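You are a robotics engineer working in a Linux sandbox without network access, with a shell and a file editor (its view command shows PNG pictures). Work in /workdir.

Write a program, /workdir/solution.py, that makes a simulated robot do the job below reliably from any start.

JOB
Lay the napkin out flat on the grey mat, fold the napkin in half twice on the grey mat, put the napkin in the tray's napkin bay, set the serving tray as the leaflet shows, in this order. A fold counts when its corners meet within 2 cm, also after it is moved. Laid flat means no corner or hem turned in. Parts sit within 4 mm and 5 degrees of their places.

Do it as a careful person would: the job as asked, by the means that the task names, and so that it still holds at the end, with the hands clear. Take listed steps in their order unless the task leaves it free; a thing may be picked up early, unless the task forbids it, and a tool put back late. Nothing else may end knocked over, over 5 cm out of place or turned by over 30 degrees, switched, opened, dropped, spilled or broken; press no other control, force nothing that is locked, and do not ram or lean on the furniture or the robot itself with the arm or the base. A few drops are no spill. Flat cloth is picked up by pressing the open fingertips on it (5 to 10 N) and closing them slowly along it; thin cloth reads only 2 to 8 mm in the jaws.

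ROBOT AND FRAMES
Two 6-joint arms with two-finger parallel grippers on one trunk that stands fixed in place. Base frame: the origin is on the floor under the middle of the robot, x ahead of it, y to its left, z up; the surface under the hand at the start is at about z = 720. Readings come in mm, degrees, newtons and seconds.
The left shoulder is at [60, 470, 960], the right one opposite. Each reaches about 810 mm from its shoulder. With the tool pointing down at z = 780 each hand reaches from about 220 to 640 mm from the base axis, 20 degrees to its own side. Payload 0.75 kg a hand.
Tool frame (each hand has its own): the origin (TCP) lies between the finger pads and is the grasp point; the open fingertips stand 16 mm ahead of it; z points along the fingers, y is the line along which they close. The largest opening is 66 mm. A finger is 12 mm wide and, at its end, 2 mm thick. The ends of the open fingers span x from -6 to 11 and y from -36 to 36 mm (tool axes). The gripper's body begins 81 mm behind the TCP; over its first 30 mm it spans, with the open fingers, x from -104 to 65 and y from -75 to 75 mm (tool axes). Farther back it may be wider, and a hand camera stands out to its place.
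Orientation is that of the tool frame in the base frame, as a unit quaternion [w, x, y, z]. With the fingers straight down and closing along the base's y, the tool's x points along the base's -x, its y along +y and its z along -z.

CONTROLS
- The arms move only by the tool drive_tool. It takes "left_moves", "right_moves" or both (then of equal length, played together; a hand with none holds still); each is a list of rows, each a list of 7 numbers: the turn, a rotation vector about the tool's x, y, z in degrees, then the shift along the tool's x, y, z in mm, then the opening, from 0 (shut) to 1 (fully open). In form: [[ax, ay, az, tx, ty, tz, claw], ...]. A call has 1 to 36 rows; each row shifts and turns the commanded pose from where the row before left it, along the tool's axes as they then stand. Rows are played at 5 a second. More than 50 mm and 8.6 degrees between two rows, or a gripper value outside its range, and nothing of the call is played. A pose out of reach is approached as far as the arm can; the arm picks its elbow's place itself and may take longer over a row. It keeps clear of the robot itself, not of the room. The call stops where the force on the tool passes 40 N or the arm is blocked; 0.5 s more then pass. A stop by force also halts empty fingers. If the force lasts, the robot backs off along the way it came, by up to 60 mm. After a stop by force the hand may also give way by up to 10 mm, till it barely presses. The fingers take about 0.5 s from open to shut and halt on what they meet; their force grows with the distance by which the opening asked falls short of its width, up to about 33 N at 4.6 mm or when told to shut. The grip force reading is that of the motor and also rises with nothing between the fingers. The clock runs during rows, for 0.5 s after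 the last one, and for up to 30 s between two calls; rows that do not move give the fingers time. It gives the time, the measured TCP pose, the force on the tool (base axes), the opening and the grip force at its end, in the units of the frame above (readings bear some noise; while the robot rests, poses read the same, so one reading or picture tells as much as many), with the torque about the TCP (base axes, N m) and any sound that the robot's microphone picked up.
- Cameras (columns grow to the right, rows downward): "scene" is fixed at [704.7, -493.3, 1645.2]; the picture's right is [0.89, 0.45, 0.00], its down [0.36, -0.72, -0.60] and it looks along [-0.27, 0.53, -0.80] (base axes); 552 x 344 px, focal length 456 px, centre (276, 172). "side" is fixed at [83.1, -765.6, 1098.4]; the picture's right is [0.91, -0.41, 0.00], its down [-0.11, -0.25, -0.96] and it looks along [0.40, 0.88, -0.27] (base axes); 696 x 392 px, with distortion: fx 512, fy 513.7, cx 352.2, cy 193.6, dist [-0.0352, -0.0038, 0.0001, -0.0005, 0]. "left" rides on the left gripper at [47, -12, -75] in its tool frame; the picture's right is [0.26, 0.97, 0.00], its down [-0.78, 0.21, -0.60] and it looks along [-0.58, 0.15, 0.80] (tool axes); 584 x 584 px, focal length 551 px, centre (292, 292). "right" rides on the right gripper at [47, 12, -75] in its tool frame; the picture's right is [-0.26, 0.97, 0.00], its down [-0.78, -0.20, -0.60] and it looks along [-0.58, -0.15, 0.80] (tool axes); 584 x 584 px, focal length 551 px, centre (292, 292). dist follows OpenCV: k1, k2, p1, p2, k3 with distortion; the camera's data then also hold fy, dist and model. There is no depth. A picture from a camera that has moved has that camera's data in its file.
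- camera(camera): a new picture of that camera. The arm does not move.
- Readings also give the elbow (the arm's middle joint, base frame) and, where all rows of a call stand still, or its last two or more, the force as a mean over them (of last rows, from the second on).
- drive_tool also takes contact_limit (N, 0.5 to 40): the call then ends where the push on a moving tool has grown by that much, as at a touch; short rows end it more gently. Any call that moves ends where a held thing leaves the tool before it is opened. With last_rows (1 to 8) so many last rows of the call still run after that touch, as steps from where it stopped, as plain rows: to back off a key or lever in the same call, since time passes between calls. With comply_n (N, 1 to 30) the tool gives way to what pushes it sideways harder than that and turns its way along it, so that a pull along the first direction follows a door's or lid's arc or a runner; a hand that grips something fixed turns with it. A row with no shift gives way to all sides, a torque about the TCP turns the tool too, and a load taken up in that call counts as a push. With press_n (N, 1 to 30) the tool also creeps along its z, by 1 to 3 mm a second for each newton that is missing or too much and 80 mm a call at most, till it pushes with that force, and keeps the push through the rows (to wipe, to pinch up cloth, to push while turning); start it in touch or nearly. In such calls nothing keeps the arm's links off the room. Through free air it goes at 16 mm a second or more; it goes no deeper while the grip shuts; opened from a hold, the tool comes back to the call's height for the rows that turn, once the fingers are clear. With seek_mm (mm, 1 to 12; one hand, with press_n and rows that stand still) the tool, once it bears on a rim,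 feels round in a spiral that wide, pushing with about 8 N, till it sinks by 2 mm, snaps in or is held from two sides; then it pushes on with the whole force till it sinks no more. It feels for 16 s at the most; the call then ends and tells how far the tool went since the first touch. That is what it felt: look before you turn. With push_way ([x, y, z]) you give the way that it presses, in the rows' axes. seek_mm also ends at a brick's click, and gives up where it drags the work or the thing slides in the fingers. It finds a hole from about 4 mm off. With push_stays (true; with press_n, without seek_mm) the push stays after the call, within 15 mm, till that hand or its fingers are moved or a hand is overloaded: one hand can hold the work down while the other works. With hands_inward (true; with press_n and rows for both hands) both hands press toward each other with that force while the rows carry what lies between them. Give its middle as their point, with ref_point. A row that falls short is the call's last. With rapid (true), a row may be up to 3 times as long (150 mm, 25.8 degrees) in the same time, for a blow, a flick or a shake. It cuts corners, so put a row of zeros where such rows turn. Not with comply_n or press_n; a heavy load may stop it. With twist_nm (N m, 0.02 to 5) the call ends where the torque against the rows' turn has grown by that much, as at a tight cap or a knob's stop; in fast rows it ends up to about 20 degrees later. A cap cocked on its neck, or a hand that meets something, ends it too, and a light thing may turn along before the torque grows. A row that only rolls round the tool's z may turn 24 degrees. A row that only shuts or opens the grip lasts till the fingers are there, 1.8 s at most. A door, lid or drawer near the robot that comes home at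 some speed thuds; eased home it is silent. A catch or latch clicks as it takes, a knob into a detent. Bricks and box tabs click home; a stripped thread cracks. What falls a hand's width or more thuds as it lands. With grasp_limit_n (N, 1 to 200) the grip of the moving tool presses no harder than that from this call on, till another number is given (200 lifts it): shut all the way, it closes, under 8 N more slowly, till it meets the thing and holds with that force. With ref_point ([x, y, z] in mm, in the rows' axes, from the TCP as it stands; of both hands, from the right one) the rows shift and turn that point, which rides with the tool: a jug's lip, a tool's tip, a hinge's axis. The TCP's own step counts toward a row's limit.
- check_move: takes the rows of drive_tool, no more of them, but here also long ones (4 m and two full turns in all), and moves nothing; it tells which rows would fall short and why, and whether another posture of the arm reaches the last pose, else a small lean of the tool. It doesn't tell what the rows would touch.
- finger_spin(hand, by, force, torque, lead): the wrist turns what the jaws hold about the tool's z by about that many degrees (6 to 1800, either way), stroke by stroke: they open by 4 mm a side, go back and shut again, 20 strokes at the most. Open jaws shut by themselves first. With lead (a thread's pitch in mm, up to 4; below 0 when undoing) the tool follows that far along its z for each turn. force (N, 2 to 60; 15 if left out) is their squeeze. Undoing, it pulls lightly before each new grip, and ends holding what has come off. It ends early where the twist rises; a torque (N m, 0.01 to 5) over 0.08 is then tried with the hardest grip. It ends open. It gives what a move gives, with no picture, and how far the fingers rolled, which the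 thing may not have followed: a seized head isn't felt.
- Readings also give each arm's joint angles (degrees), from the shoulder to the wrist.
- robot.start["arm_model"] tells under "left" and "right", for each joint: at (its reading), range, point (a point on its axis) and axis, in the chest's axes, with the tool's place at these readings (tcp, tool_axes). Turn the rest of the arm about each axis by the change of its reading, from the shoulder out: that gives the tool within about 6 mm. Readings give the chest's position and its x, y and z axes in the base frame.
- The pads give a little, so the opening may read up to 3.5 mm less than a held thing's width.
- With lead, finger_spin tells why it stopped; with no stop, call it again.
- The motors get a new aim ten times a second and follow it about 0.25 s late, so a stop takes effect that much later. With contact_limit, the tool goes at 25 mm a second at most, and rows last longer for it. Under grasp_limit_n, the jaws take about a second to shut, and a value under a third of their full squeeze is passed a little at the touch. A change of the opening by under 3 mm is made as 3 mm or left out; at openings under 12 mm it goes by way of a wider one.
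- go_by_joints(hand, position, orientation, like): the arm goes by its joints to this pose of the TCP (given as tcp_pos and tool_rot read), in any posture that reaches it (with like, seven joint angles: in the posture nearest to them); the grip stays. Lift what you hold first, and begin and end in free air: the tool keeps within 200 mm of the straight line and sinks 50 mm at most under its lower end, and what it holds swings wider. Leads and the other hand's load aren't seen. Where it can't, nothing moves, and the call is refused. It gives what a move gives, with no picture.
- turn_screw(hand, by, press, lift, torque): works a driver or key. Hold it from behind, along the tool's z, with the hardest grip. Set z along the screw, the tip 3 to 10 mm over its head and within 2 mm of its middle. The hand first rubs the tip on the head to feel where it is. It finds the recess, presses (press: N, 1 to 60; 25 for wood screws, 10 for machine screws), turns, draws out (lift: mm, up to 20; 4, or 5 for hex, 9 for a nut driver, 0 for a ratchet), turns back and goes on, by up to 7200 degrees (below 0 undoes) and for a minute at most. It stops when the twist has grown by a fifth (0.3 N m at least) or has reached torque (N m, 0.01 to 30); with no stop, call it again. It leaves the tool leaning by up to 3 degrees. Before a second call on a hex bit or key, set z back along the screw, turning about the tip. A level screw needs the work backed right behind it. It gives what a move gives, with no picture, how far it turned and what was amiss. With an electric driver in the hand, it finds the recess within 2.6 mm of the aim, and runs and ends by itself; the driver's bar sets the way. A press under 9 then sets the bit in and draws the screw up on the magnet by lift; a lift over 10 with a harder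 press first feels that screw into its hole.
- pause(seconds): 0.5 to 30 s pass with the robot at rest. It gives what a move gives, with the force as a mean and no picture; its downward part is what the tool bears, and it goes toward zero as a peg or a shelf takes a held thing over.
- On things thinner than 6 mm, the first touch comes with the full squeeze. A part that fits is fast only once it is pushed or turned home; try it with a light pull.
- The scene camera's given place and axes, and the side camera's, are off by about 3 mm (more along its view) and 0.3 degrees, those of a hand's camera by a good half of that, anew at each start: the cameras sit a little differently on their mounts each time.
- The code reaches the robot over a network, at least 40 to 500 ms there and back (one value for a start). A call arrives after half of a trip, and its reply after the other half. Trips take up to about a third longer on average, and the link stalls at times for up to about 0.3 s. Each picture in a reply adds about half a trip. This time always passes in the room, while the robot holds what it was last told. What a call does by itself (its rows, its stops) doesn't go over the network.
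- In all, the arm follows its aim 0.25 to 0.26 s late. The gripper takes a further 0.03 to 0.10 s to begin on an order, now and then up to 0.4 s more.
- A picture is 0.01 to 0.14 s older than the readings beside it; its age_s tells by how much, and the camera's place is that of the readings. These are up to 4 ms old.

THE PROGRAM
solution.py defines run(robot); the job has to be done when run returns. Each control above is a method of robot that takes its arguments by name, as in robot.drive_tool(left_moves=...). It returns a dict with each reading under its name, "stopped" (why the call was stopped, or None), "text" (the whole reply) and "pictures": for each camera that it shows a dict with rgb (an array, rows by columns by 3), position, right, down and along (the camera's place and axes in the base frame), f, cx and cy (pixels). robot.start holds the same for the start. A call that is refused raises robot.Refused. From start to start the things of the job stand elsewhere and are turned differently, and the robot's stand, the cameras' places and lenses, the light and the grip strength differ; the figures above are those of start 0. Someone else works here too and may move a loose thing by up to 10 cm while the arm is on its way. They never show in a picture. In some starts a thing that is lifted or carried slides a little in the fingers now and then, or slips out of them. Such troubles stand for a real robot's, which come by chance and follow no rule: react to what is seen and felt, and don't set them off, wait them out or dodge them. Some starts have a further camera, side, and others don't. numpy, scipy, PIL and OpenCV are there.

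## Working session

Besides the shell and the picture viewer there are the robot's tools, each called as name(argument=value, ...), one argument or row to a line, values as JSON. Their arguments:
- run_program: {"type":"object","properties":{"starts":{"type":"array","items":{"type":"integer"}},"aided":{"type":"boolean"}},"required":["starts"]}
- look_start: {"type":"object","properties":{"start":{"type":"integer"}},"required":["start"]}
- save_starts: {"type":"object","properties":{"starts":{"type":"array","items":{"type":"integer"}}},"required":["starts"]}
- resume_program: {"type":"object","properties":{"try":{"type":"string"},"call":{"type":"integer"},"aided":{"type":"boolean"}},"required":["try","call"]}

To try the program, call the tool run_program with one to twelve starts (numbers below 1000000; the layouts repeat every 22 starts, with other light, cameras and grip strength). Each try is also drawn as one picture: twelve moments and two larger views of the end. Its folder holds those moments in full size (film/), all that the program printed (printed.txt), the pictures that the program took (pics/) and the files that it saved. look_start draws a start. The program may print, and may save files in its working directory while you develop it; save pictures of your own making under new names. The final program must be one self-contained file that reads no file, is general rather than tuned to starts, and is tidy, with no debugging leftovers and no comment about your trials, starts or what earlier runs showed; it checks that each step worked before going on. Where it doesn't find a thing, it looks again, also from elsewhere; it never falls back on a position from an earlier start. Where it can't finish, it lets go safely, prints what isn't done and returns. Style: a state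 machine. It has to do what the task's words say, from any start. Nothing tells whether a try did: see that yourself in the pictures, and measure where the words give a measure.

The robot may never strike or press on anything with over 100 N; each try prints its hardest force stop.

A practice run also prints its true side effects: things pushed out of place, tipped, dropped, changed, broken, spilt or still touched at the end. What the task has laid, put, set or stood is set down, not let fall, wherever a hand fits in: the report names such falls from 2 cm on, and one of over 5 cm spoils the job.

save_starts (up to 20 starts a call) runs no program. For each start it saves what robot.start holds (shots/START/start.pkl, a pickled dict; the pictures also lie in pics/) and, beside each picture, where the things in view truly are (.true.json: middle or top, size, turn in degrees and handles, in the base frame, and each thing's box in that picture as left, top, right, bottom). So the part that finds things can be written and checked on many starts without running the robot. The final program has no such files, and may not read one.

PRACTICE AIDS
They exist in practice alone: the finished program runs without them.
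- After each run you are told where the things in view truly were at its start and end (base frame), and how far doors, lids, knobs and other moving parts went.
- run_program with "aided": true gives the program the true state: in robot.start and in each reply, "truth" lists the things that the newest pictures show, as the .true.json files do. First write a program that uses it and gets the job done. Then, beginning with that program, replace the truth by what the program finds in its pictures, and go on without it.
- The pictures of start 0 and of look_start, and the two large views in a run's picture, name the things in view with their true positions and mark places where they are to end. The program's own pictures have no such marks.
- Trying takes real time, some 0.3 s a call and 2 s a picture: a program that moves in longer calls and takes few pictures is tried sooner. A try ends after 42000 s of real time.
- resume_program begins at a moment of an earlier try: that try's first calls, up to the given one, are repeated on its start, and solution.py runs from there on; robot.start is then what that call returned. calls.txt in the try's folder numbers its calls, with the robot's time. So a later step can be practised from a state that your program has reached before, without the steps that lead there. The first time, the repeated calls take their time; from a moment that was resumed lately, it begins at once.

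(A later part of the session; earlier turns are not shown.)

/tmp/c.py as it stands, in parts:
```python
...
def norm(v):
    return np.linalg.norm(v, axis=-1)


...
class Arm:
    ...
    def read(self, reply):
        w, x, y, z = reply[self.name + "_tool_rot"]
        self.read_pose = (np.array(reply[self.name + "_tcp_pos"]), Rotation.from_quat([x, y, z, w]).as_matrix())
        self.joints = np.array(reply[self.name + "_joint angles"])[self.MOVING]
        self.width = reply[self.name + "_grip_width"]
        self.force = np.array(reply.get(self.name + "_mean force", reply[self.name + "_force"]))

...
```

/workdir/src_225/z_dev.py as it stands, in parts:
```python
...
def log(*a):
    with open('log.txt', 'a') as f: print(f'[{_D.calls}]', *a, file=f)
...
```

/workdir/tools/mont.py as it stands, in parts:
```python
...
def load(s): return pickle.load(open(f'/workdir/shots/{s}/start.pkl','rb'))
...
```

View /workdir/view/m.png

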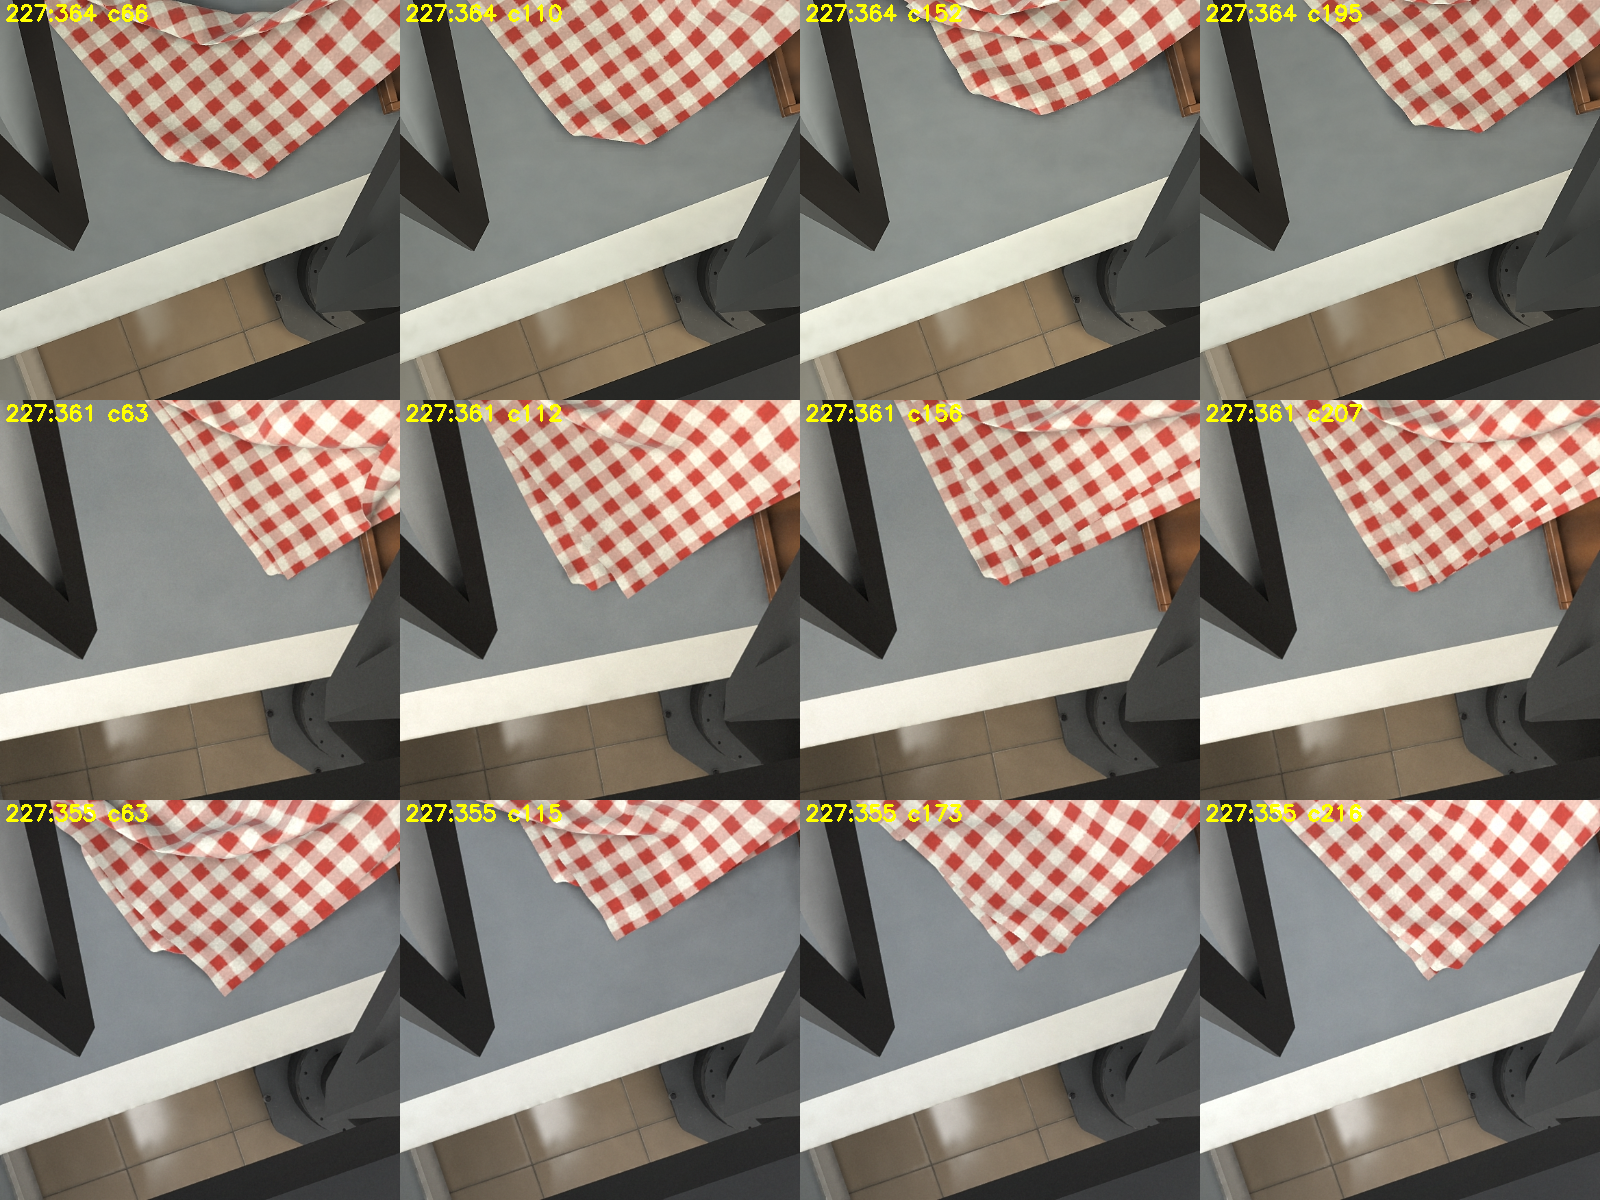

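```bash
cd /workdir; grep -n "def nap" -A16 src/z_dev.py; grep -E "section|hung|seen|corner \[" runs/227_start361/log.txt | cut -c1-230 | head -9; cat src/h_job.py
```

```text
42:def nap(tag='', look=True):
43-    if not _D.truth: return
44-    if look and O('side', 0): pic(_D.body, 'side', tag + '_s')
45-    if look: pic(_D.body, 'scene', tag)
46-    t = _D.truth.get('napkin')
47-    if t: log(tag, 'NAP', corners().astype(int).tolist(), 'open', t['lies_open'], 'top', t['top_z'], 'gaps', gaps())
48-def rel(tag, way):
49-    if not _D.truth: return
50-    c = corners(); c = (c - c.mean(0)) @ np.array([np.cross(way, UP), way, UP]).T
51-    log('   rel', tag, '(crease,way,up)', np.round(c).astype(int).tolist())
52-def off(part, foot):
53-    t = _D.truth.get(part.name)
54-    return '' if t is None or foot is None else foot - np.array(t['centre']) + part.height / 2 * UP
55-def seat_error(part):
56-    t, tray = _D.truth.get(part.name), _D.truth.get('serving tray')
57-    if t is None: return ''
58-    if part.is_cap: base = np.array(_D.truth[part.seat.name]['centre']) + part.seat.height / 2 * UP
[34]    seen NAP [[361, 125, 727], [395, -45, 727], [446, 17, 797], [541, 124, 727]] open 0.21 top 803.0 gaps [173, 106, 159, 180, 154, 223]
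[49]    section [ 343.7  -14.3 1070. ] [47.9 12.8  0. ] grip [ 316.3  -38.4 1047.7] yaw 25
[58] hung NAP [[396, 583, 1032], [270, 348, 796], [251, 215, 1020], [295, 345, 780]] open 0.22 top 1051.0 gaps [356, 261, 276, 361, 395, 29]
[63]    seen NAP [[649, 422, 732], [359, 251, 724], [421, 146, 890], [374, 255, 721]] open 0.29 top 918.0 gaps [336, 205, 206, 321, 391, 15]
[63]    corner [351.  266.3 721. ] cut 17 apart 244 held -69 -58
[98]    section [ 394.5   -4.2 1028.6] [17.9 46.7  0. ] grip [ 392.9  -23.6 1006.3] yaw 69
[107] hung NAP [[402, 605, 1053], [289, 380, 779], [247, 202, 1033], [314, 425, 772]] open 0.22 top 1053.0 gaps [372, 312, 349, 345, 432, 51]
[112]    seen NAP [[674, 487, 723], [352, 315, 721], [412, 134, 899], [383, 355, 721]] open 0.41 top 905.0 gaps [365, 260, 285, 319, 473, 50]
[112]    corner [336.7 339.1 721. ] cut 30 apart 298 held -63 -64


# ------------------------------------------------------------------ the job

# For each pair of survey pictures and each hand: place, lean and yaw.
SURVEY = [(((300, 330, 1080), -10, -30), ((230, -280, 1050), -5, 10)),
          (((250, 170, 1060), 0, 10), ((330, -330, 1020), -15, 60)),
          (((430, 330, 980), -15, -95), ((260, -170, 940), 5, -20)),
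          (((330, 110, 940), 15, -40), ((470, -330, 960), 0, 110)),
          (((300, 420, 1150), -15, -5), ((300, -40, 1030), 5, 20)),
          (((480, 380, 1200), -25, 100), ((380, -60, 930), 25, 70)),
          (((400, 30, 960), 20, 0), ((300, -400, 1000), 0, 30)),
          (((480, 120, 1000), 10, -130), ((380, -330, 900), 15, 40))]

# Where the job goes on after a trouble in each state.
FALLBACK = dict(survey="survey", find_napkin="find_napkin", lift_napkin="find_napkin", hang_up="find_napkin",
                pass_tip="take_hem", take_hem="take_hem", lay_double="take_hem", take_neighbour="take_hem", lay_flat="take_hem",
                spread="lift_napkin", mark_hem="spread", hand_over_hem="spread", pinch_hem="spread", fold_first="spread",
                settle_strip="lift_napkin", check_strip="lift_napkin", take_end="settle_strip", fold_second="settle_strip",
                check_square="lift_napkin", open_flap="check_square", stow="check_square", check_bay="lift_napkin",
                find_parts="find_parts", choose_way="find_parts", aim_at_seat="find_parts", take_part="find_parts",
                carry_part="put_back", seat_part="put_back", stand_part="put_back", put_back="find_parts",
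                right_stopper="find_parts", check_part="find_parts", press_cap="find_parts", check_tray="find_parts")
# How often these states are tried, and what comes then.
TRIES = dict(hang_up=(8, "lift_napkin"), take_hem=(12, "lift_napkin"), spread=(3, "lift_napkin"), settle_strip=(7, "lift_napkin"),
             check_square=(7, "lift_napkin"), survey=(4, "finish"), find_napkin=(4, "finish"), find_parts=(14, "finish"))
MOST_TROUBLES = 90


class Job(NapkinSteps, TraySteps):
    """The state machine."""

    def __init__(self, body):
        self.body, self.left, self.right = body, body.left, body.right
        self.tray = self.mat = self.napkin_place = None
        self.napkin_yaw, self.red_hems, self.turned_round = 0.0, {}, False
        self.troubles, self.fallback, self.visits = 0, "survey", Counter()
        self.missed, self.wanted = np.zeros(3), None
        self.stowed, self.parts = False, all_parts()

    @property
    def bay(self):
        return Frame(self.tray.place(-40, 0), self.tray.yaw, (232, 250))

    def survey(self):
        """Look at the table from many sides, calibrate the arms by it and find the tray and the mat."""
        body, views = self.body, []
        for left, right in SURVEY:
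            body.go_both([self.left.aim(*left, JAW)], [self.right.aim(*right, JAW)], speed=240)
            views += [body.view(arm) for arm in body.arms]
        miss, rays = calibrate(body.arms, views)
        if miss > 0.6 or min(rays) < 100:
            raise Trouble("the hands' pictures do not fit together")
        self.tray = find_tray(views)
        self.mat = find_mat(views, self.tray)
        self.napkin_place = Lying(views, TABLE + 25).frame.middle
        body.move({arm: [arm.aim((490, 190 * arm.side, 960), 20)] for arm in body.arms})
        for arm in body.arms:
            body.feel_friction(arm)
        return "lift_napkin"

    def free_hands(self, keeper=None):
        """Set down what the hands hold, but for the keeper, and raise them."""
        body = self.body
        for arm in body.arms:
            if arm is keeper:
                continue
            if arm.holds and not keeper:
                out = at(arm.place - arm.shoulder, 0)
                spot = arm.shoulder + unit(out) * min(norm(out), 710)
                if arm.place[2] > TABLE + 250:
                    spot = arm.within_reach(420, 700 if arm is self.right else 400)
                body.go(arm, (at(spot, min(arm.place[2], TABLE + 60)), None, None), speed=130)
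            body.grip(arm, JAW, 2)
            body.go(arm, arm.aim(at(arm.place + [0, 60 * arm.side, 0], max(arm.place[2], TABLE + 200)), 40))

    def recover(self):
        """Make ready for the state that follows a trouble."""
        holder = next((arm for arm in self.body.arms if arm.holds), None)
        if self.fallback == "put_back" and self.part.is_in(self.move[0]):
            return self.fallback
        if self.fallback in ("find_parts", "put_back"):
            for arm in self.body.arms:
                if arm.opening == 0:
                    self.body.grip(arm, min(arm.width + 14, JAW), 2)
            return "find_parts"
        if self.fallback == "take_hem" and holder:
            self.free_hands(holder)
            if holder.place[2] < TABLE + 500:
                nearer = holder.place + unit(at(holder.shoulder - holder.place, 0)) * 90
                self.body.go(holder, holder.aim(at(nearer, TABLE + 540), 80))
            return self.fallback
        self.free_hands()
        return "lift_napkin" if self.fallback == "take_hem" else self.fallback

    def finish(self):
        """Take the hands clear and tell what is not done."""
        for arm in self.body.arms:
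            with suppress(Trouble, self.body.robot.Refused):
                if arm.holds:
                    self.free_hands()
                self.park(arm)
        if not self.stowed:
            print("Not done: the napkin does not lie folded in its bay.")
        for part in self.parts:
            if not part.seated:
                print(f"Not done: the {part.name} is not in its place.")

    def run(self, state="survey"):
        while state != "finish" and self.troubles < MOST_TROUBLES:
            _D.state = state; _D.tag = ''; save_state(self, state); log(f'== {state} t={_D.now} real={time.time() - _D.t0:.0f}')  #D
            if state == O('until', None) and _D.calls > _D.begun: return  #D
            self.visits[state] += 1
            most, then = TRIES.get(state, (np.inf, None))
            if self.visits[state] > most:
                log('!!', state, 'too often')  #D
                self.troubles, self.fallback, state = self.troubles + 1, then, "recover"
            try:
                state = getattr(self, state)()
            except (Trouble, self.body.robot.Refused, ValueError, IndexError) as trouble:
                # The last two come of a picture in which too little of what is sought shows.
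                if not isinstance(trouble, Trouble): log(traceback.format_exc())  #D
                print(f"{self.body.time:.0f} s, {state}: {trouble}")
                log('!!', state, trouble)  #D
                self.troubles, self.fallback, state = self.troubles + 1, FALLBACK.get(state, self.fallback), "recover"
        self.finish()
```

```bash
cd /workdir; cat > tools/nb2.py <<'E'
import re,sys,glob,json
import numpy as np
R=[]
for d in sorted(glob.glob('/workdir/runs/*_start*')):
    run=int(d.split('/')[-1].split('_')[0]); st=int(d.split('start')[-1])
    if run<int(sys.argv[1]): continue
    try: L=open(d+'/log.txt').read().split('\n')
    except: continue
    k=0; folded=0
    for i,l in enumerate(L):
        if '== fold_first' in l: folded=1
        if 'hung NAP' in l:
            H=np.array(json.loads(re.search(r'\[\[.*\]\]',l).group()),float)
            sec=[x for x in L[max(0,i-12):i] if 'section' in x]
            T=L[i+1:i+40]
            s=[x for x in T if 'seen NAP' in x]; c=[x for x in T[:8] if ' corner [' in x]
            if not s or not c: continue
            S=np.array(json.loads(re.search(r'\[\[.*\]\]',s[0]).group()),float)
            cut=int(re.search(r'cut (\d+)',c[0]).group(1))
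            bad='ok'
            for x in T:
                if '!! take_neighbour' in x: bad='bare' if 'bare' in x else 'two' if 'two' in x else 'x'; break
                if '== lay_flat' in x or '== take_hem' in x: break
            hi=np.argsort(-H[:,2])[:2]; a,cc=(hi if H[hi[0],1]>H[hi[1],1] else hi[::-1])
            lo=[j for j in range(4) if j not in hi]
            al=H[a]-H[cc]; al[2]=0; al/=np.linalg.norm(al); fw=np.array([al[1],-al[0],0])
            lo.sort(key=lambda j:(H[j]-H[cc])@fw)   # trailing first
            h=[[(H[j]-H[cc])@fw,(H[j]-H[cc])@al,H[j,2]-720] for j in lo]
            al2=S[a]-S[cc]; al2[2]=0; al2/=np.linalg.norm(al2); fw2=np.array([al2[1],-al2[0],0])
            s2=[[(S[j]-S[cc])@fw2,(S[j]-S[cc])@al2] for j in lo]
            R.append(dict(run=run,st=st,k=k,folded=folded,a=a,c=cc,tr=lo[0],h=np.round(h).astype(int),s=np.round(s2).astype(int),cut=cut,bad=bad,ry=H[cc,1]))
            k+=1
import pickle;pickle.dump(R,open('/tmp/nb.pkl','wb'))
if __name__=='__main__':
  for r in R:
    if len(sys.argv)>2 and not eval(sys.argv[2]): continue
    print(r['run'],r['st'],r['k'],'F'*r['folded'],f"A{r['a']}T{r['tr']}",*r['h'].ravel(),'|',*r['s'].ravel(),'|',r['cut'],r['bad'])
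E
python3 tools/nb2.py 200 "r['run']==227 and r['st'] in (355,361,364) and r['k']<9"; python3 tools/nb2.py 215 "r['k']==0 and not r['folded']"
```

```text
227 355 0  A0T1 -46 201 46 42 216 28 | -183 123 -108 158 | 6 x
227 355 1  A0T1 3 241 90 23 266 84 | -133 140 -49 166 | 6 two
227 355 2  A0T1 -12 239 62 -5 214 83 | -167 150 -131 126 | 28 bare
227 355 3  A0T1 -11 196 66 -6 183 90 | -160 92 -133 82 | 19 ok
227 355 4  A2T3 -30 249 53 -19 228 47 | -166 209 -174 180 | 26 ok
227 355 5  A0T3 12 206 76 31 204 55 | -123 128 -104 138 | 29 bare
227 355 6  A0T3 30 211 102 54 223 91 | -87 118 -65 135 | 29 bare
227 355 7  A0T3 15 211 160 28 263 130 | -47 102 -38 156 | 36 bare
227 355 8  A0T3 12 190 88 34 208 84 | -93 123 -71 139 | 30 bare
227 361 0  A0T1 -31 131 76 -7 137 60 | -115 41 -106 54 | 17 two
227 361 1  A0T1 -25 181 59 -18 232 52 | -156 110 -155 160 | 30 bare
227 361 2  A0T1 5 209 77 12 236 54 | -132 115 -151 136 | 16 two
227 361 3  A0T1 -13 196 72 -2 232 50 | -142 101 -155 136 | 19 two
227 361 4  A0T1 -9 186 57 1 238 51 | -158 96 -158 149 | 28 bare
227 361 5  A0T1 -18 191 62 1 234 46 | -147 105 -152 150 | 29 bare
227 361 6  A0T1 18 194 74 31 211 83 | -130 119 -110 136 | 13 ok
227 361 7  A2T3 -4 215 66 14 214 47 | -139 159 -147 157 | 30 bare
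227 361 8  A2T3 24 158 104 38 168 79 | -85 91 -97 97 | 27 bare
227 364 0  A0T3 22 222 35 32 209 37 | -114 147 -96 140 | 27 bare
227 364 1  A0T3 6 268 62 9 267 61 | -135 175 -128 176 | 31 bare
227 364 2  A0T3 69 237 65 78 221 83 | -70 186 -63 177 | 28 bare
227 364 3  A0T3 25 236 73 37 232 71 | -72 143 -62 139 | 29 bare
227 364 4  A0T3 30 240 70 42 241 78 | -93 140 -83 141 | 30 bare
227 364 5  A0T3 35 214 90 53 204 97 | -73 111 -56 99 | 26 two
227 364 6  A0T3 44 198 97 55 188 103 | -77 100 -58 91 | 30 bare
227 364 7  A0T3 26 263 84 39 259 85 | -97 177 -82 175 | 30 bare
227 364 8  A0T3 17 199 164 38 237 110 | -61 102 -78 141 | 30 bare
216 102 0  A0T1 -30 228 50 15 197 62 | -184 134 -111 121 | 5 ok
216 106 0  A0T1 -32 186 74 49 197 48 | -162 111 -77 140 | 5 ok
216 121 0  A0T1 -4 234 41 13 183 57 | -186 108 -127 81 | 5 ok
216 125 0  A0T1 19 200 18 101 170 72 | -171 122 9 120 | 6 ok
216 129 0  A0T1 19 220 36 61 193 61 | -180 148 -49 156 | 5 bare
216 132 0  A0T1 -37 209 47 14 109 241 | -184 136 5 91 | 5 ok
216 144 0  A0T3 18 268 68 34 151 211 | -123 162 43 80 | 5 ok
216 148 0  A0T3 -14 114 246 20 236 32 | 1 95 -162 169 | 5 ok
216 162 0  A0T1 11 225 19 103 167 64 | -204 117 -32 129 | 5 ok
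216 167 0  A0T3 -9 229 36 -3 218 34 | -167 133 -158 128 | 6 ok
216 171 0  A0T3 29 232 45 30 122 131 | -107 156 -20 58 | 30 bare
216 98 0  A0T1 -10 209 74 18 251 51 | -162 122 -176 161 | 32 bare
218 176 0  A0T3 5 74 227 21 206 26 | -2 53 -168 112 | 5 ok
218 190 0  A0T3 17 101 250 25 232 23 | 13 82 -184 173 | 6 ok
218 201 0  A0T3 -26 251 48 -8 228 43 | -173 165 -154 156 | 5 ok
218 217 0  A0T1 9 229 35 10 184 59 | -182 153 -155 113 | 32 bare
218 227 0  A0T1 -8 224 28 85 187 46 | -190 137 -36 140 | 5 ok
218 230 0  A0T1 27 185 61 67 106 249 | -108 115 57 89 | 18 bare
218 251 0  A0T1 -28 222 31 5 110 252 | -200 129 23 101 | 5 ok
218 260 0  A0T1 -15 227 36 62 201 45 | -220 145 -93 150 | 4 ok
218 268 0  A0T1 -23 227 30 -1 224 49 | -188 138 -141 147 | 6 ok
218 281 0  A0T1 8 215 28 70 190 53 | -195 130 -54 125 | 5 ok
218 291 0  A0T1 -40 188 57 74 196 43 | -181 113 -77 125 | 4 ok
218 306 0  A0T1 -25 201 65 -9 247 43 | -145 112 -169 151 | 27 bare
219 309 0  A0T1 21 217 24 56 208 58 | -184 148 -57 149 | 5 ok
219 313 0  A0T1 9 212 44 13 221 43 | -170 157 -164 168 | 26 ok
219 322 0  A0T1 -36 202 70 83 217 59 | -166 138 -33 148 | 4 ok
219 334 0  A0T1 2 215 28 16 195 60 | -186 108 -119 108 | 5 ok
219 339 0  A0T3 -1 98 249 5 105 245 | 1 77 -1 83 | 25 bare
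219 345 0  A0T1 10 218 22 49 211 45 | -198 151 -90 167 | 6 ok
219 356 0  A0T1 -29 213 30 3 216 52 | -185 118 -117 137 | 4 ok
219 361 0  A0T1 -34 186 72 42 189 49 | -132 114 -77 130 | 14 ok
219 368 0  A0T1 3 217 29 70 190 55 | -192 148 -63 118 | 4 ok
219 377 0  A0T1 -9 191 69 23 246 42 | -130 88 -160 141 | 36 bare
219 383 0  A0T1 27 216 28 73 186 64 | -163 148 -32 114 | 4 ok
219 391 0  A0T3 -13 148 179 18 119 263 | -39 99 15 100 | 26 bare
220 179 0  A0T1 29 217 19 60 210 45 | -179 162 -56 147 | 6 ok
220 186 0  A0T1 -28 195 27 13 194 54 | -205 129 -144 140 | 5 ok
220 392 0  A0T1 -4 239 38 34 181 79 | -180 162 -121 114 | 6 ok
220 393 0  A0T1 11 196 49 16 211 38 | -161 128 -179 141 | 6 ok
220 394 0  A0T1 -13 222 29 74 200 66 | -189 143 0 136 | 4 ok
220 395 0  A0T1 -34 218 29 60 201 48 | -208 126 -84 148 | 4 ok
220 396 0  A0T3 16 223 29 18 199 68 | -180 132 -136 116 | 8 two
220 400 0  A0T1 22 223 20 57 202 38 | -185 156 -54 155 | 5 ok
220 401 0  A0T3 49 188 73 57 120 227 | -101 149 49 107 | 12 bare
220 404 0  A0T1 25 210 21 64 188 45 | -197 131 -91 131 | 17 ok
220 408 0  A0T1 23 197 51 32 219 30 | -153 119 -138 150 | 30 bare
220 411 0  A0T1 -3 215 23 69 188 53 | -203 125 -62 129 | 4 ok
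221 419 0  A0T1 -14 223 28 66 213 55 | -201 127 -72 152 | 5 ok
221 420 0  A0T1 22 191 52 22 222 49 | -124 139 -114 167 | 30 bare
221 421 0  A0T1 -38 221 25 49 200 54 | -196 127 -88 142 | 6 ok
221 424 0  A0T1 -9 219 18 64 200 50 | -198 123 -66 137 | 4 ok
221 425 0  A0T1 -6 238 33 65 204 56 | -179 156 -36 139 | 3 ok
221 427 0  A0T1 -11 208 22 20 154 71 | -204 108 -116 78 | 6 ok
221 428 0  A0T1 -16 194 72 5 222 34 | -167 117 -200 137 | 6 ok
221 429 0  A0T1 -9 177 48 9 223 47 | -162 100 -150 147 | 26 ok
221 431 0  A0T1 4 228 27 59 202 49 | -202 135 -67 134 | 5 two
221 432 0  A0T1 36 208 34 57 193 52 | -177 147 -59 134 | 6 ok
221 434 0  A0T1 1 215 22 72 168 66 | -187 118 -72 106 | 4 ok
221 435 0  A0T1 -2 198 42 -1 199 45 | -167 126 -168 127 | 6 two
225 398 0  A0T3 60 210 55 71 132 222 | -67 149 61 104 | 30 bare
225 407 0  A0T3 -6 82 238 24 206 20 | -3 74 -179 110 | 6 ok
225 418 0  A0T1 -47 221 35 -16 246 70 | -211 108 -169 141 | 4 ok
225 422 0  A0T1 -34 242 44 -1 225 48 | -189 141 -147 135 | 4 ok
225 423 0  A0T3 60 218 45 65 128 216 | -82 175 51 118 | 30 bare
225 426 0  A0T1 -4 236 22 63 202 40 | -211 140 -100 149 | 4 ok
225 430 0  A0T1 21 228 34 66 199 52 | -109 156 -40 135 | 28 bare
225 433 0  A0T1 -15 218 26 61 203 41 | -190 163 -65 163 | 5 ok
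225 436 0  A0T1 -66 213 53 44 201 51 | -205 148 -104 153 | 5 ok
225 437 0  A0T1 -9 218 42 74 184 68 | -196 111 -36 132 | 5 ok
225 438 0  A0T1 -18 158 78 68 170 58 | -111 58 -38 99 | 4 ok
225 439 0  A0T1 3 184 42 89 147 150 | -162 114 62 132 | 4 ok
227 352 0  A0T1 -24 217 28 75 215 56 | -213 130 -63 151 | 5 ok
227 353 0  A0T1 15 217 29 70 199 62 | -190 143 -52 127 | 5 ok
227 355 0  A0T1 -46 201 46 42 216 28 | -183 123 -108 158 | 6 x
227 358 0  A0T1 -7 197 80 34 207 39 | -124 107 -91 123 | 27 bare
227 361 0  A0T1 -31 131 76 -7 137 60 | -115 41 -106 54 | 17 two
227 362 0  A0T1 -6 221 17 5 184 40 | -223 134 -168 114 | 5 ok
227 364 0  A0T3 22 222 35 32 209 37 | -114 147 -96 140 | 27 bare
227 366 0  A0T3 62 188 58 63 130 200 | -36 137 68 89 | 28 bare
227 368 0  A0T1 22 203 25 56 161 68 | -174 104 -92 91 | 5 ok
227 369 0  A0T1 -15 206 22 -7 186 39 | -195 162 -174 144 | 6 ok
227 372 0  A0T1 48 214 24 60 189 48 | -161 162 -39 145 | 7 ok
```

```bash
cd /workdir; for s in 364 355 361; do grep "NAP" runs/227_start$s/log.txt | sed -E 's/^\[([0-9]+)\] +([a-z]*) NAP.*gaps \[.*, ([0-9]+), ([0-9]+)\]/\2:\3\/\4/' | sed 's/hang/h/;s/hung/H/;s/seen/s/' | head -75 | tr '\n' ' '; echo; echo; done; python3 tools/nb2.py 200 "r['run']==227 and r['st'] in (355,361,364) and r['k']>=9"
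```

```text
s:154/222 h:447/17 H:453/16 s:474/19 h:459/28 h:496/17 H:459/3 s:485/7 h:484/38 h:433/14 H:472/25 s:482/12 h:438/44 h:457/11 H:474/12 s:465/10 h:397/41 h:448/25 H:487/14 s:458/10 h:420/68 h:461/16 H:449/21 s:427/20 h:436/42 s:381/35 h:330/46 h:340/46 h:340/46 h:475/32 h:475/34 H:440/15 s:416/20 h:437/19 h:461/27 H:500/13 s:471/15 h:448/22 h:479/72 H:446/69 s:437/42 h:440/179 h:482/98 H:454/24 s:426/26 h:396/25 h:422/51 H:482/35 s:444/30 h:446/71 s:312/83 h:347/32 h:353/30 h:349/32 h:463/45 h:432/36 h:439/31 

s:154/222 h:448/104 H:445/90 s:453/82 h:456/67 h:489/107 H:451/32 s:456/87 h:423/33 h:483/51 H:471/33 s:472/43 h:462/125 h:471/53 H:436/27 s:432/28 curtain:503/35 laid:482/35 s:482/33 s:482/33 h:357/24 h:354/24 h:357/24 h:460/57 h:464/41 H:472/24 s:494/29 curtain:480/458 laid:475/439 s:480/455 s:482/471 s:482/486 s:481/516 s:480/517 s:479/507 s:502/507 s:502/507 h:343/59 h:343/51 h:343/57 h:458/182 h:441/11 H:422/28 s:453/23 h:429/20 h:489/25 H:430/28 s:427/27 h:398/28 h:406/29 h:485/54 H:455/61 s:419/54 h:424/50 h:436/47 H:442/28 s:445/27 h:415/23 h:474/19 H:457/36 s:459/30 curtain:505/18 laid:468/12 h:119/14 s:41/39 h:222/48 h:223/48 

s:154/223 h:423/97 H:395/29 s:391/15 h:399/110 h:476/112 H:432/51 s:473/50 h:444/90 h:486/25 H:421/35 s:460/28 h:433/33 h:463/76 H:457/43 s:460/37 h:427/40 h:487/25 H:431/53 s:465/52 h:436/50 h:476/157 H:444/50 s:462/45 h:452/53 h:453/55 h:453/54 s:296/93 h:374/56 h:375/56 h:460/67 h:482/52 H:446/22 s:449/26 curtain:508/13 laid:472/12 s:509/20 s:509/20 h:328/26 h:328/26 h:465/95 h:462/90 h:463/91 h:473/51 h:465/36 H:438/26 s:475/11 h:441/38 h:469/18 H:426/30 s:423/18 h:387/45 h:455/72 H:424/36 s:439/42 h:398/50 h:484/27 H:436/31 s:428/36 h:396/37 h:497/67 

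227 355 9  A0T3 27 212 97 52 212 70 | -103 134 -75 146 | 23 ok
227 361 9  A2T3 -15 145 98 -11 161 65 | -107 79 -145 87 | 14 two
227 361 10  A2T3 14 162 102 24 183 80 | -83 88 -112 104 | 24 two
227 364 9  A0T3 10 197 89 22 218 94 | -95 96 -73 111 | 28 bare
227 364 10  A0T3 33 231 121 68 233 112 | -43 172 -13 170 | 29 bare
```

```bash
cd /workdir; python3 tools/nb2.py 190 "False"; python3 - <<'E'
import pickle,collections
R=pickle.load(open('/tmp/nb.pkl','rb'))
C=collections.defaultdict(lambda:[0,0])
prev=None
for r in R:
    same=prev is not None and prev['st']==r['st'] and prev['run']==r['run']
    key=(r['folded'],'first' if not same else ('afterfail' if prev['bad']!='ok' else 'afterok')+('_same' if (prev['a']-r['a'])%2==0 else '_other'),'A%d'%(r['a']%2))
    C[key][0]+=r['bad']=='ok'; C[key][1]+=1; prev=r
for k in sorted(C): print(k,C[k])
E
tail -c 7900 src/a_core.py; grep -hE "closed|pinch" runs/227_start364/log.txt | cut -c1-170 | head -8
```

```text
(0, 'afterfail_other', 'A0') [0, 1]
(0, 'afterfail_other', 'A1') [9, 10]
(0, 'afterfail_same', 'A0') [23, 59]
(0, 'afterok_other', 'A0') [6, 7]
(0, 'afterok_other', 'A1') [7, 7]
(0, 'afterok_same', 'A0') [17, 22]
(0, 'afterok_same', 'A1') [1, 1]
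(0, 'first', 'A0') [77, 107]
(1, 'afterfail_same', 'A0') [5, 5]
(1, 'afterfail_same', 'A1') [1, 2]
(1, 'afterok_other', 'A0') [3, 3]
(1, 'afterok_other', 'A1') [13, 17]
(1, 'afterok_same', 'A0') [23, 32]
(1, 'afterok_same', 'A1') [2, 2]
far apart; returns the spot at the height at which they met it."""
        over, miss, wide = spot - R[:, 2] * TIP, np.zeros(3), max(opening, straddle)
        self.go(arm, (over + 50 * UP, R, wide), (over + 20 * UP, R, wide), speed=160)
        for tries_left in (2, 1, 0):
            for height in (14, 7):
                self.settle(arm, over + height * UP - miss, R, within=1.0, tries=1)
            if arm.tips[2] > spot[2] + 11:
                self.settle(arm, over + 7 * UP - miss, R, within=1.0, tries=1)
            if wide > opening:
                self.grip(arm, opening, 2)
            arm.gauge()
            self.bear(arm, [(spot - miss + UP * z, R, opening) for z in (3, 0, 0)], 2)
            for _ in range(4):
                height = arm.tips[2]
                self.bear(arm, [(at(spot - miss, height), R, opening)], 4)
                if height - arm.tips[2] < 1.2:
                    break
            off = at(arm.tips - spot, 0)
            if not tries_left or abs(off @ R[:, 1]) < within and norm(off) < 2.5 * within:
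                return at(spot - miss, arm.tips[2])
            miss = miss + 0.6 * off
            self.go(arm, (over + 30 * UP, R, opening), (over + 28 * UP, R, wide))

    def hover(self, arm, p, R, opening=None):
        """Bring the free hand exactly to a pose from above, so that its joints are ready to go on downward."""
        self.go(arm, (p + 26 * UP, R, opening), speed=110)
        for rises in ((18, 12), (5, 0)):
            ceiling = max(arm.place[2] - 2, p[2] - 3)
            self.trace(arm, [(at(p, min(p[2] + rise, ceiling)), R) for rise in rises])
            log('      hover', round(ceiling + 2 - p[2]), arm.place - p)  #D

    def lower(self, arm, poses):
        """Lower what the hand holds exactly along poses (place, axes), pressing lightly on what it meets."""
        first, R = poses[0]
        self.hover(arm, first + 9 * UP, R)
        log('      over', arm.place - first - 9 * UP)  #D
        self.trace(arm, [(first + rise * UP, R) for rise in (5, 2.5)] + poses, 1.5)
        log('      down', arm.place - poses[-1][0], arm.force)  #D

    def push(self, arm, pushes, enough=np.inf):
        """Push straight down with growing force, or until the hand has sunk far enough, and ease off."""
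        tips, R, most = arm.tips, arm.pose[1], max(arm.strength(*arm.pose), 8)
        for newtons in pushes:
            self.bear(arm, [(at(tips, arm.tips[2] - 1), R, arm.opening)] * 2, min(newtons, most))
            log('      push', min(newtons, most), arm.tips - tips, arm.force)  #D
            if newtons >= most or norm(arm.force) > 28 or newtons > 12 and tips[2] - arm.tips[2] > enough:
                break
        self.bear(arm, [(at(tips, arm.tips[2]), R, arm.opening)], 0)

    def pinch(self, arm, spot, R, opening, newtons=5.0, within=2.0):
        """Gather flat cloth between the fingertips."""
        spot = self.touch(arm, spot, R, opening, within, straddle=34)
        widths = [opening, *np.linspace(opening, 0, 2 + int(opening / 5))]
        for _ in range(3):
            if not self.bear(arm, [(spot, R, width) for width in widths], newtons):
                break
            widths = np.linspace(arm.width, 0, 2 + int(arm.width / 5))
        log('   pinch', spot, 'tips', arm.tips - spot, 'w', arm.width, 'F', arm.force)  #D
        self.check_grip(arm)

    def check_grip(self, arm, least=0.3, back=(0, 0, 0)):
        if arm.width < least:
            self.let_go(arm, back)
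            raise Trouble("the fingers did not get hold of the cloth")

    def nip(self, arm, spot, R, opening):
        """Close the fingertips on a spot without pressing down, so that they take only what stands higher."""
        p = spot - R[:, 2] * TIP
        self.go(arm, (p + 75 * UP, R, opening), speed=180)
        self.hover(arm, p + 16 * UP, R)
        self.trace(arm, [(p + rise * UP, R) for rise in (10, 5, 2, 0)])
        pic(self, arm, 'nip'); log('   toe', arm.place - p)  #D
        self.grip(arm, 0, 5)
        log('   nip w', arm.width)  #D
        self.check_grip(arm)

    def arch(self, arm, spot, R):
        """Push cloth up into an arch between the fingertips and leave it standing; returns the height of its foot."""
        spot = self.touch(arm, spot, R, JAW, within=3)
        self.bear(arm, [(spot, R, width) for width in [JAW, *np.arange(JAW, 29, -3)]], 12)
        self.bear(arm, [(spot + UP * rise, R, arm.opening) for rise in (6, 12, 12)], 0)
        return spot[2]

    def scoop(self, arm, edge, way, depth, slant, back=0.0):
        """Slip the lower of the slanted fingers that way under a raised edge, and close on it, drawing back meanwhile."""
        R, gape = facing(bearing(way) - 90, 0, slant), 54
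        p = edge + R[:, 1] * gape / 2 - R[:, 2] * TIP
        self.go(arm, (p - way * 10 + 70 * UP, R, gape), speed=180)
        self.hover(arm, p - way * 10 + 14 * UP, R)
        self.trace(arm, [(p - way * 8 + rise * UP, R) for rise in (8, 3, 1)])
        self.trace(arm, [(p + way * run, R) for run in np.linspace(-6, depth, 5)])
        for _ in range(3):
            if (arm.place - p) @ way > depth - 6:
                break
            log('   stalled', arm.place - p)  #D
            self.trace(arm, [(at(p + way * depth, min(arm.place[2] + 0.5, p[2] + 2)), R)])
        pic(self, arm, 'scoop'); log('   toe', arm.place - p)  #D
        if back:
            openings = [gape, gape, 46, 38, 30, 22, 14, 0]
            self.trace(arm, [(arm.place - way * run + 2 * UP, R) for run in np.interp(range(8), (0, 1, 7), (2, 3, back))], openings=openings)
        else:
            self.grip(arm, 0, 4)
        log('   scoop w', arm.width, arm.place - p)  #D

    def wipe(self, arm, flap, way, before):
        """Pin cloth with one fingertip some way before a flap, and sweep the other through the flap, close over the cloth."""
        R = arm.standing(flap + way * 10, arm.standing_yaw(flap + way * 10, bearing(way) + 90))
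        way = R[:, 1] * np.sign(R[:, 1] @ way)
        tilt = turn(np.cross(way, UP) * 5)
        R, line = tilt @ R, tilt @ way
        spot = self.touch(arm, flap - way * before + line * 7, R, 14, within=4) - line * 7
        log('   wipe', spot, round(bearing(way)), 'lean', round(np.degrees(np.arccos(-R[2, 2]))))  #D
        self.bear(arm, [(spot + line * width / 2, R, width) for width in np.linspace(14, JAW, 8)], 3)
        self.go(arm, (arm.place + 70 * UP, None, None))

    def slide(self, arm, spot, goal, turned=0.0):
        """Press the open fingertips on cloth and take it along to the goal, turning with it."""
        goal = goal + unit(at(goal - spot, 0)) * 8      # the soft joints stop short by so much
        yaw = arm.azimuth((spot + goal) / 2)
        first, last = arm.standing(spot, yaw - turned / 2), arm.standing(goal, yaw + turned / 2)
        way, spot = at(goal - spot, 0), self.touch(arm, spot, first, 40, within=6)
        self.bear(arm, [(spot + way * t, turn(turn_vector(last @ first.T) * t) @ first, 40)
                        for t in ease(np.linspace(0, 1, 4 + int(norm(way) / 18)))], 6)
        self.go(arm, (arm.place + 60 * UP, None, None))

    def smooth_out(self, arm, way):
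        """Set pinched cloth down that way on, and stroke it flat with the opening fingers."""
        tips, R = arm.tips, arm.pose[1]
        spot, arm.lag = at(tips + way, TABLE), np.zeros(6)
        self.go(arm, (spot - way * 0.4 + 12 * UP - R[:, 2] * TIP, R, None), speed=80)
        self.bear(arm, [(spot, R, 0)], 1)
        self.bear(arm, [(spot, R, opening) for opening in (0, 14, 28, 42)], 3)
        self.go(arm, (arm.place + 90 * UP, None, None))

    def let_go(self, arm, back=(0, 0, 0)):
        """Open a little, so that the fingers take no cloth along, and rise."""
        self.grip(arm, 24, 2)
        self.go(arm, (arm.place + back + 20 * UP, None, None), (arm.place + back + 90 * UP, None, JAW), speed=140)
[40]    pinch [411.3  37.5 726.7] tips [-0.1  0.7 -0.1] w 1.7 F [-5.8  6.8 11.8]
[55]    closed right [ 387.2    5.5 1020.1] lean 67.0 side 92.1 yaw 107.9 w 1.4 F [ 0.5  0.  -2.5]
[84]    closed left [ 356.   -47.8 1115.2] lean 147.6 side -6.6 yaw -35.4 w 1.9 F [ 4.  -7.5 -2.6]
[101]    closed right [ 363.6  -43.5 1000.2] lean 41.4 side -90.9 yaw -9.1 w 1.2 F [-0.3  0.2 -2. ]
[126]    closed left [ 373.1 -151.4 1117.5] lean 145.0 side -6.6 yaw -68.6 w 1.9 F [-6.8 13.7  2.1]
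[143]    closed right [ 358.8   25.9 1013. ] lean 34.2 side -93.8 yaw -8.7 w 1.7 F [-0.4  0.8 -1.5]
[170]    closed left [ 292.3 -123.  1126.1] lean 154.8 side -0.9 yaw -38.9 w 1.9 F [ 1.1 -2.6 -0.7]
[186]    closed right [ 352.5  -26.6 1016.4] lean 82.8 side -78.5 yaw 14.6 w 1.7 F [-0.1  0.5 -2.6]
```

```bash
cd /workdir; cat > tools/nb3.py <<'E'
import re,sys,glob,json
one=[];two=[];res=[]
for d in sorted(glob.glob('/workdir/runs/*_start*')):
    run=int(d.split('/')[-1].split('_')[0])
    if run<int(sys.argv[1]): continue
    try: L=open(d+'/log.txt').read().split('\n')
    except: continue
    for i,l in enumerate(L):
        if 'curtain NAP' in l:
            w=[float(re.search(r' w ([\d.]+)',x).group(1)) for x in L[i-8:i] if ' pinch [' in x]
            c=[int(re.search(r'cut (\d+)',x).group(1)) for x in L[i-12:i] if ' corner [' in x]
            g=json.loads(l.split('gaps ')[1])
            if w: (two if min(g[4:])<120 else one).append(w[-1])
            out='?'
            for x in L[i:]:
                if '== mark_hem' in x: out='flat%d'%(int(re.search(r't=(\d+)',x).group(1))-t0);break
                if '== spread' in x and out=='?': t0=int(re.search(r't=(\d+)',x).group(1))
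                if '!!' in x: out='X';break
            if c and c[-1]>11: res.append((c[-1],w[-1],out+('2' if min(g[4:])<120 else '')))
import collections
print(sorted(collections.Counter(one).items()));print(sorted(two));print(*sorted(res))
E
python3 tools/nb3.py 190; grep -h -B3 "two corners were" runs/2[012]*/log.txt | grep pinch\ | sed -E 's/.* w ([0-9.]+).*/\1/' | tr '\n' ' '; grep -n "def standing" -A14 src/a_core.py
```

```text
[(1.1, 1), (1.4, 4), (1.5, 3), (1.6, 16), (1.7, 4), (1.8, 13), (1.9, 17), (2.0, 20), (2.1, 15), (2.2, 32), (2.3, 18), (2.4, 6), (2.5, 5), (2.6, 2), (2.8, 2), (2.9, 1), (3.0, 2), (3.6, 1), (20.5, 1)]
[1.7, 2.3, 2.4, 2.6, 2.9, 2.9, 3.0, 3.4, 3.5, 9.2]
(12, 2.0, '?') (12, 2.4, 'flat92') (13, 2.4, 'X2') (14, 2.2, '?') (14, 3.0, '?') (14, 3.5, 'X2') (15, 1.9, 'X') (15, 2.0, '?') (15, 2.2, 'flat134') (15, 3.6, 'X') (16, 1.5, 'flat94') (16, 1.9, 'X') (16, 2.2, 'X') (16, 2.2, 'X') (17, 1.7, 'X2') (17, 1.9, 'X') (17, 2.2, '?') (17, 2.2, 'X') (17, 2.5, '?') (17, 2.8, 'X') (17, 2.8, 'flat125') (18, 1.9, 'flat74') (19, 1.6, '?') (19, 2.6, 'X2') (19, 3.4, 'X2') (20, 1.8, '?') (22, 2.0, '?') (22, 20.5, 'X') (23, 2.0, 'flat131') (23, 2.2, 'flat45') (23, 2.9, 'X2') (24, 1.1, '?') (24, 1.6, '?') (24, 1.8, '?') (25, 1.6, 'X') (25, 1.8, '?') (25, 1.9, 'X') (25, 2.2, 'X') (25, 2.4, 'flat95') (26, 1.4, 'X') (26, 1.6, 'X') (26, 2.2, '?') (26, 2.2, 'flat252') (26, 3.0, 'X')
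3.2 3.1 3.0 3.1 3.9 3.0 3.2 0.0 3.2 3.2 0.0 3.2 4.2 4.6 3.2 3.4 0.0 3.0 3.6 284:    def standing(self, spot, yaw, lean=0.0):
285-        """Tool axes with both fingertips on a spot, closing across yaw and leaning as near to lean as may be."""
286-        for change in sorted(range(-44, 45, 2), key=abs):
287-            R = facing(yaw, lean + change)
288-            if all(self.reaches(spot - R[:, 2] * TIP + rise * UP, R, spare) for rise, spare in ((-24, 0), (0, 1.5), (50, 1.5))):
289-                return R
290-        raise Trouble(f"the {self.name} hand cannot stand at {np.round(spot)}")
291-
292-    def can_stand(self, spot, yaw):
293-        try:
294-            return self.standing(spot, yaw) is not None
295-        except Trouble:
296-            return False
297-
298:    def standing_yaw(self, spot, yaw):
299-        """The yaw nearest to that one, or to its opposite, at which the hand can stand on a spot."""
300-        yaws = [self.handy(spot, yaw, most) for most in (90, 60, 45, 30, 20, 10, 0)]
301-        return next((yaw for yaw in yaws if self.can_stand(spot, yaw)), yaws[-1])
302-
303-    def pointing(self, p, yaw, lean, opening=None):
304-        """A stop with the fingers as near to that yaw and lean as the reach allows."""
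305-        ways = [(way, change) for way in np.linspace(yaw, self.azimuth(p), 6) for change in range(-30, 22, 3)]
306-        for way, change in sorted(ways, key=lambda option: abs(option[0] - yaw) + abs(option[1])):
307-            if self.reaches(p, facing(way, lean + change)):
308-                return p, facing(way, lean + change), opening
309-        raise Trouble(f"the {self.name} hand cannot reach {np.round(p)}")
310-
311-    def within_reach(self, x, radius):
312-        """The spot on the table at that x and that far from the shoulder, toward the other arm."""
```

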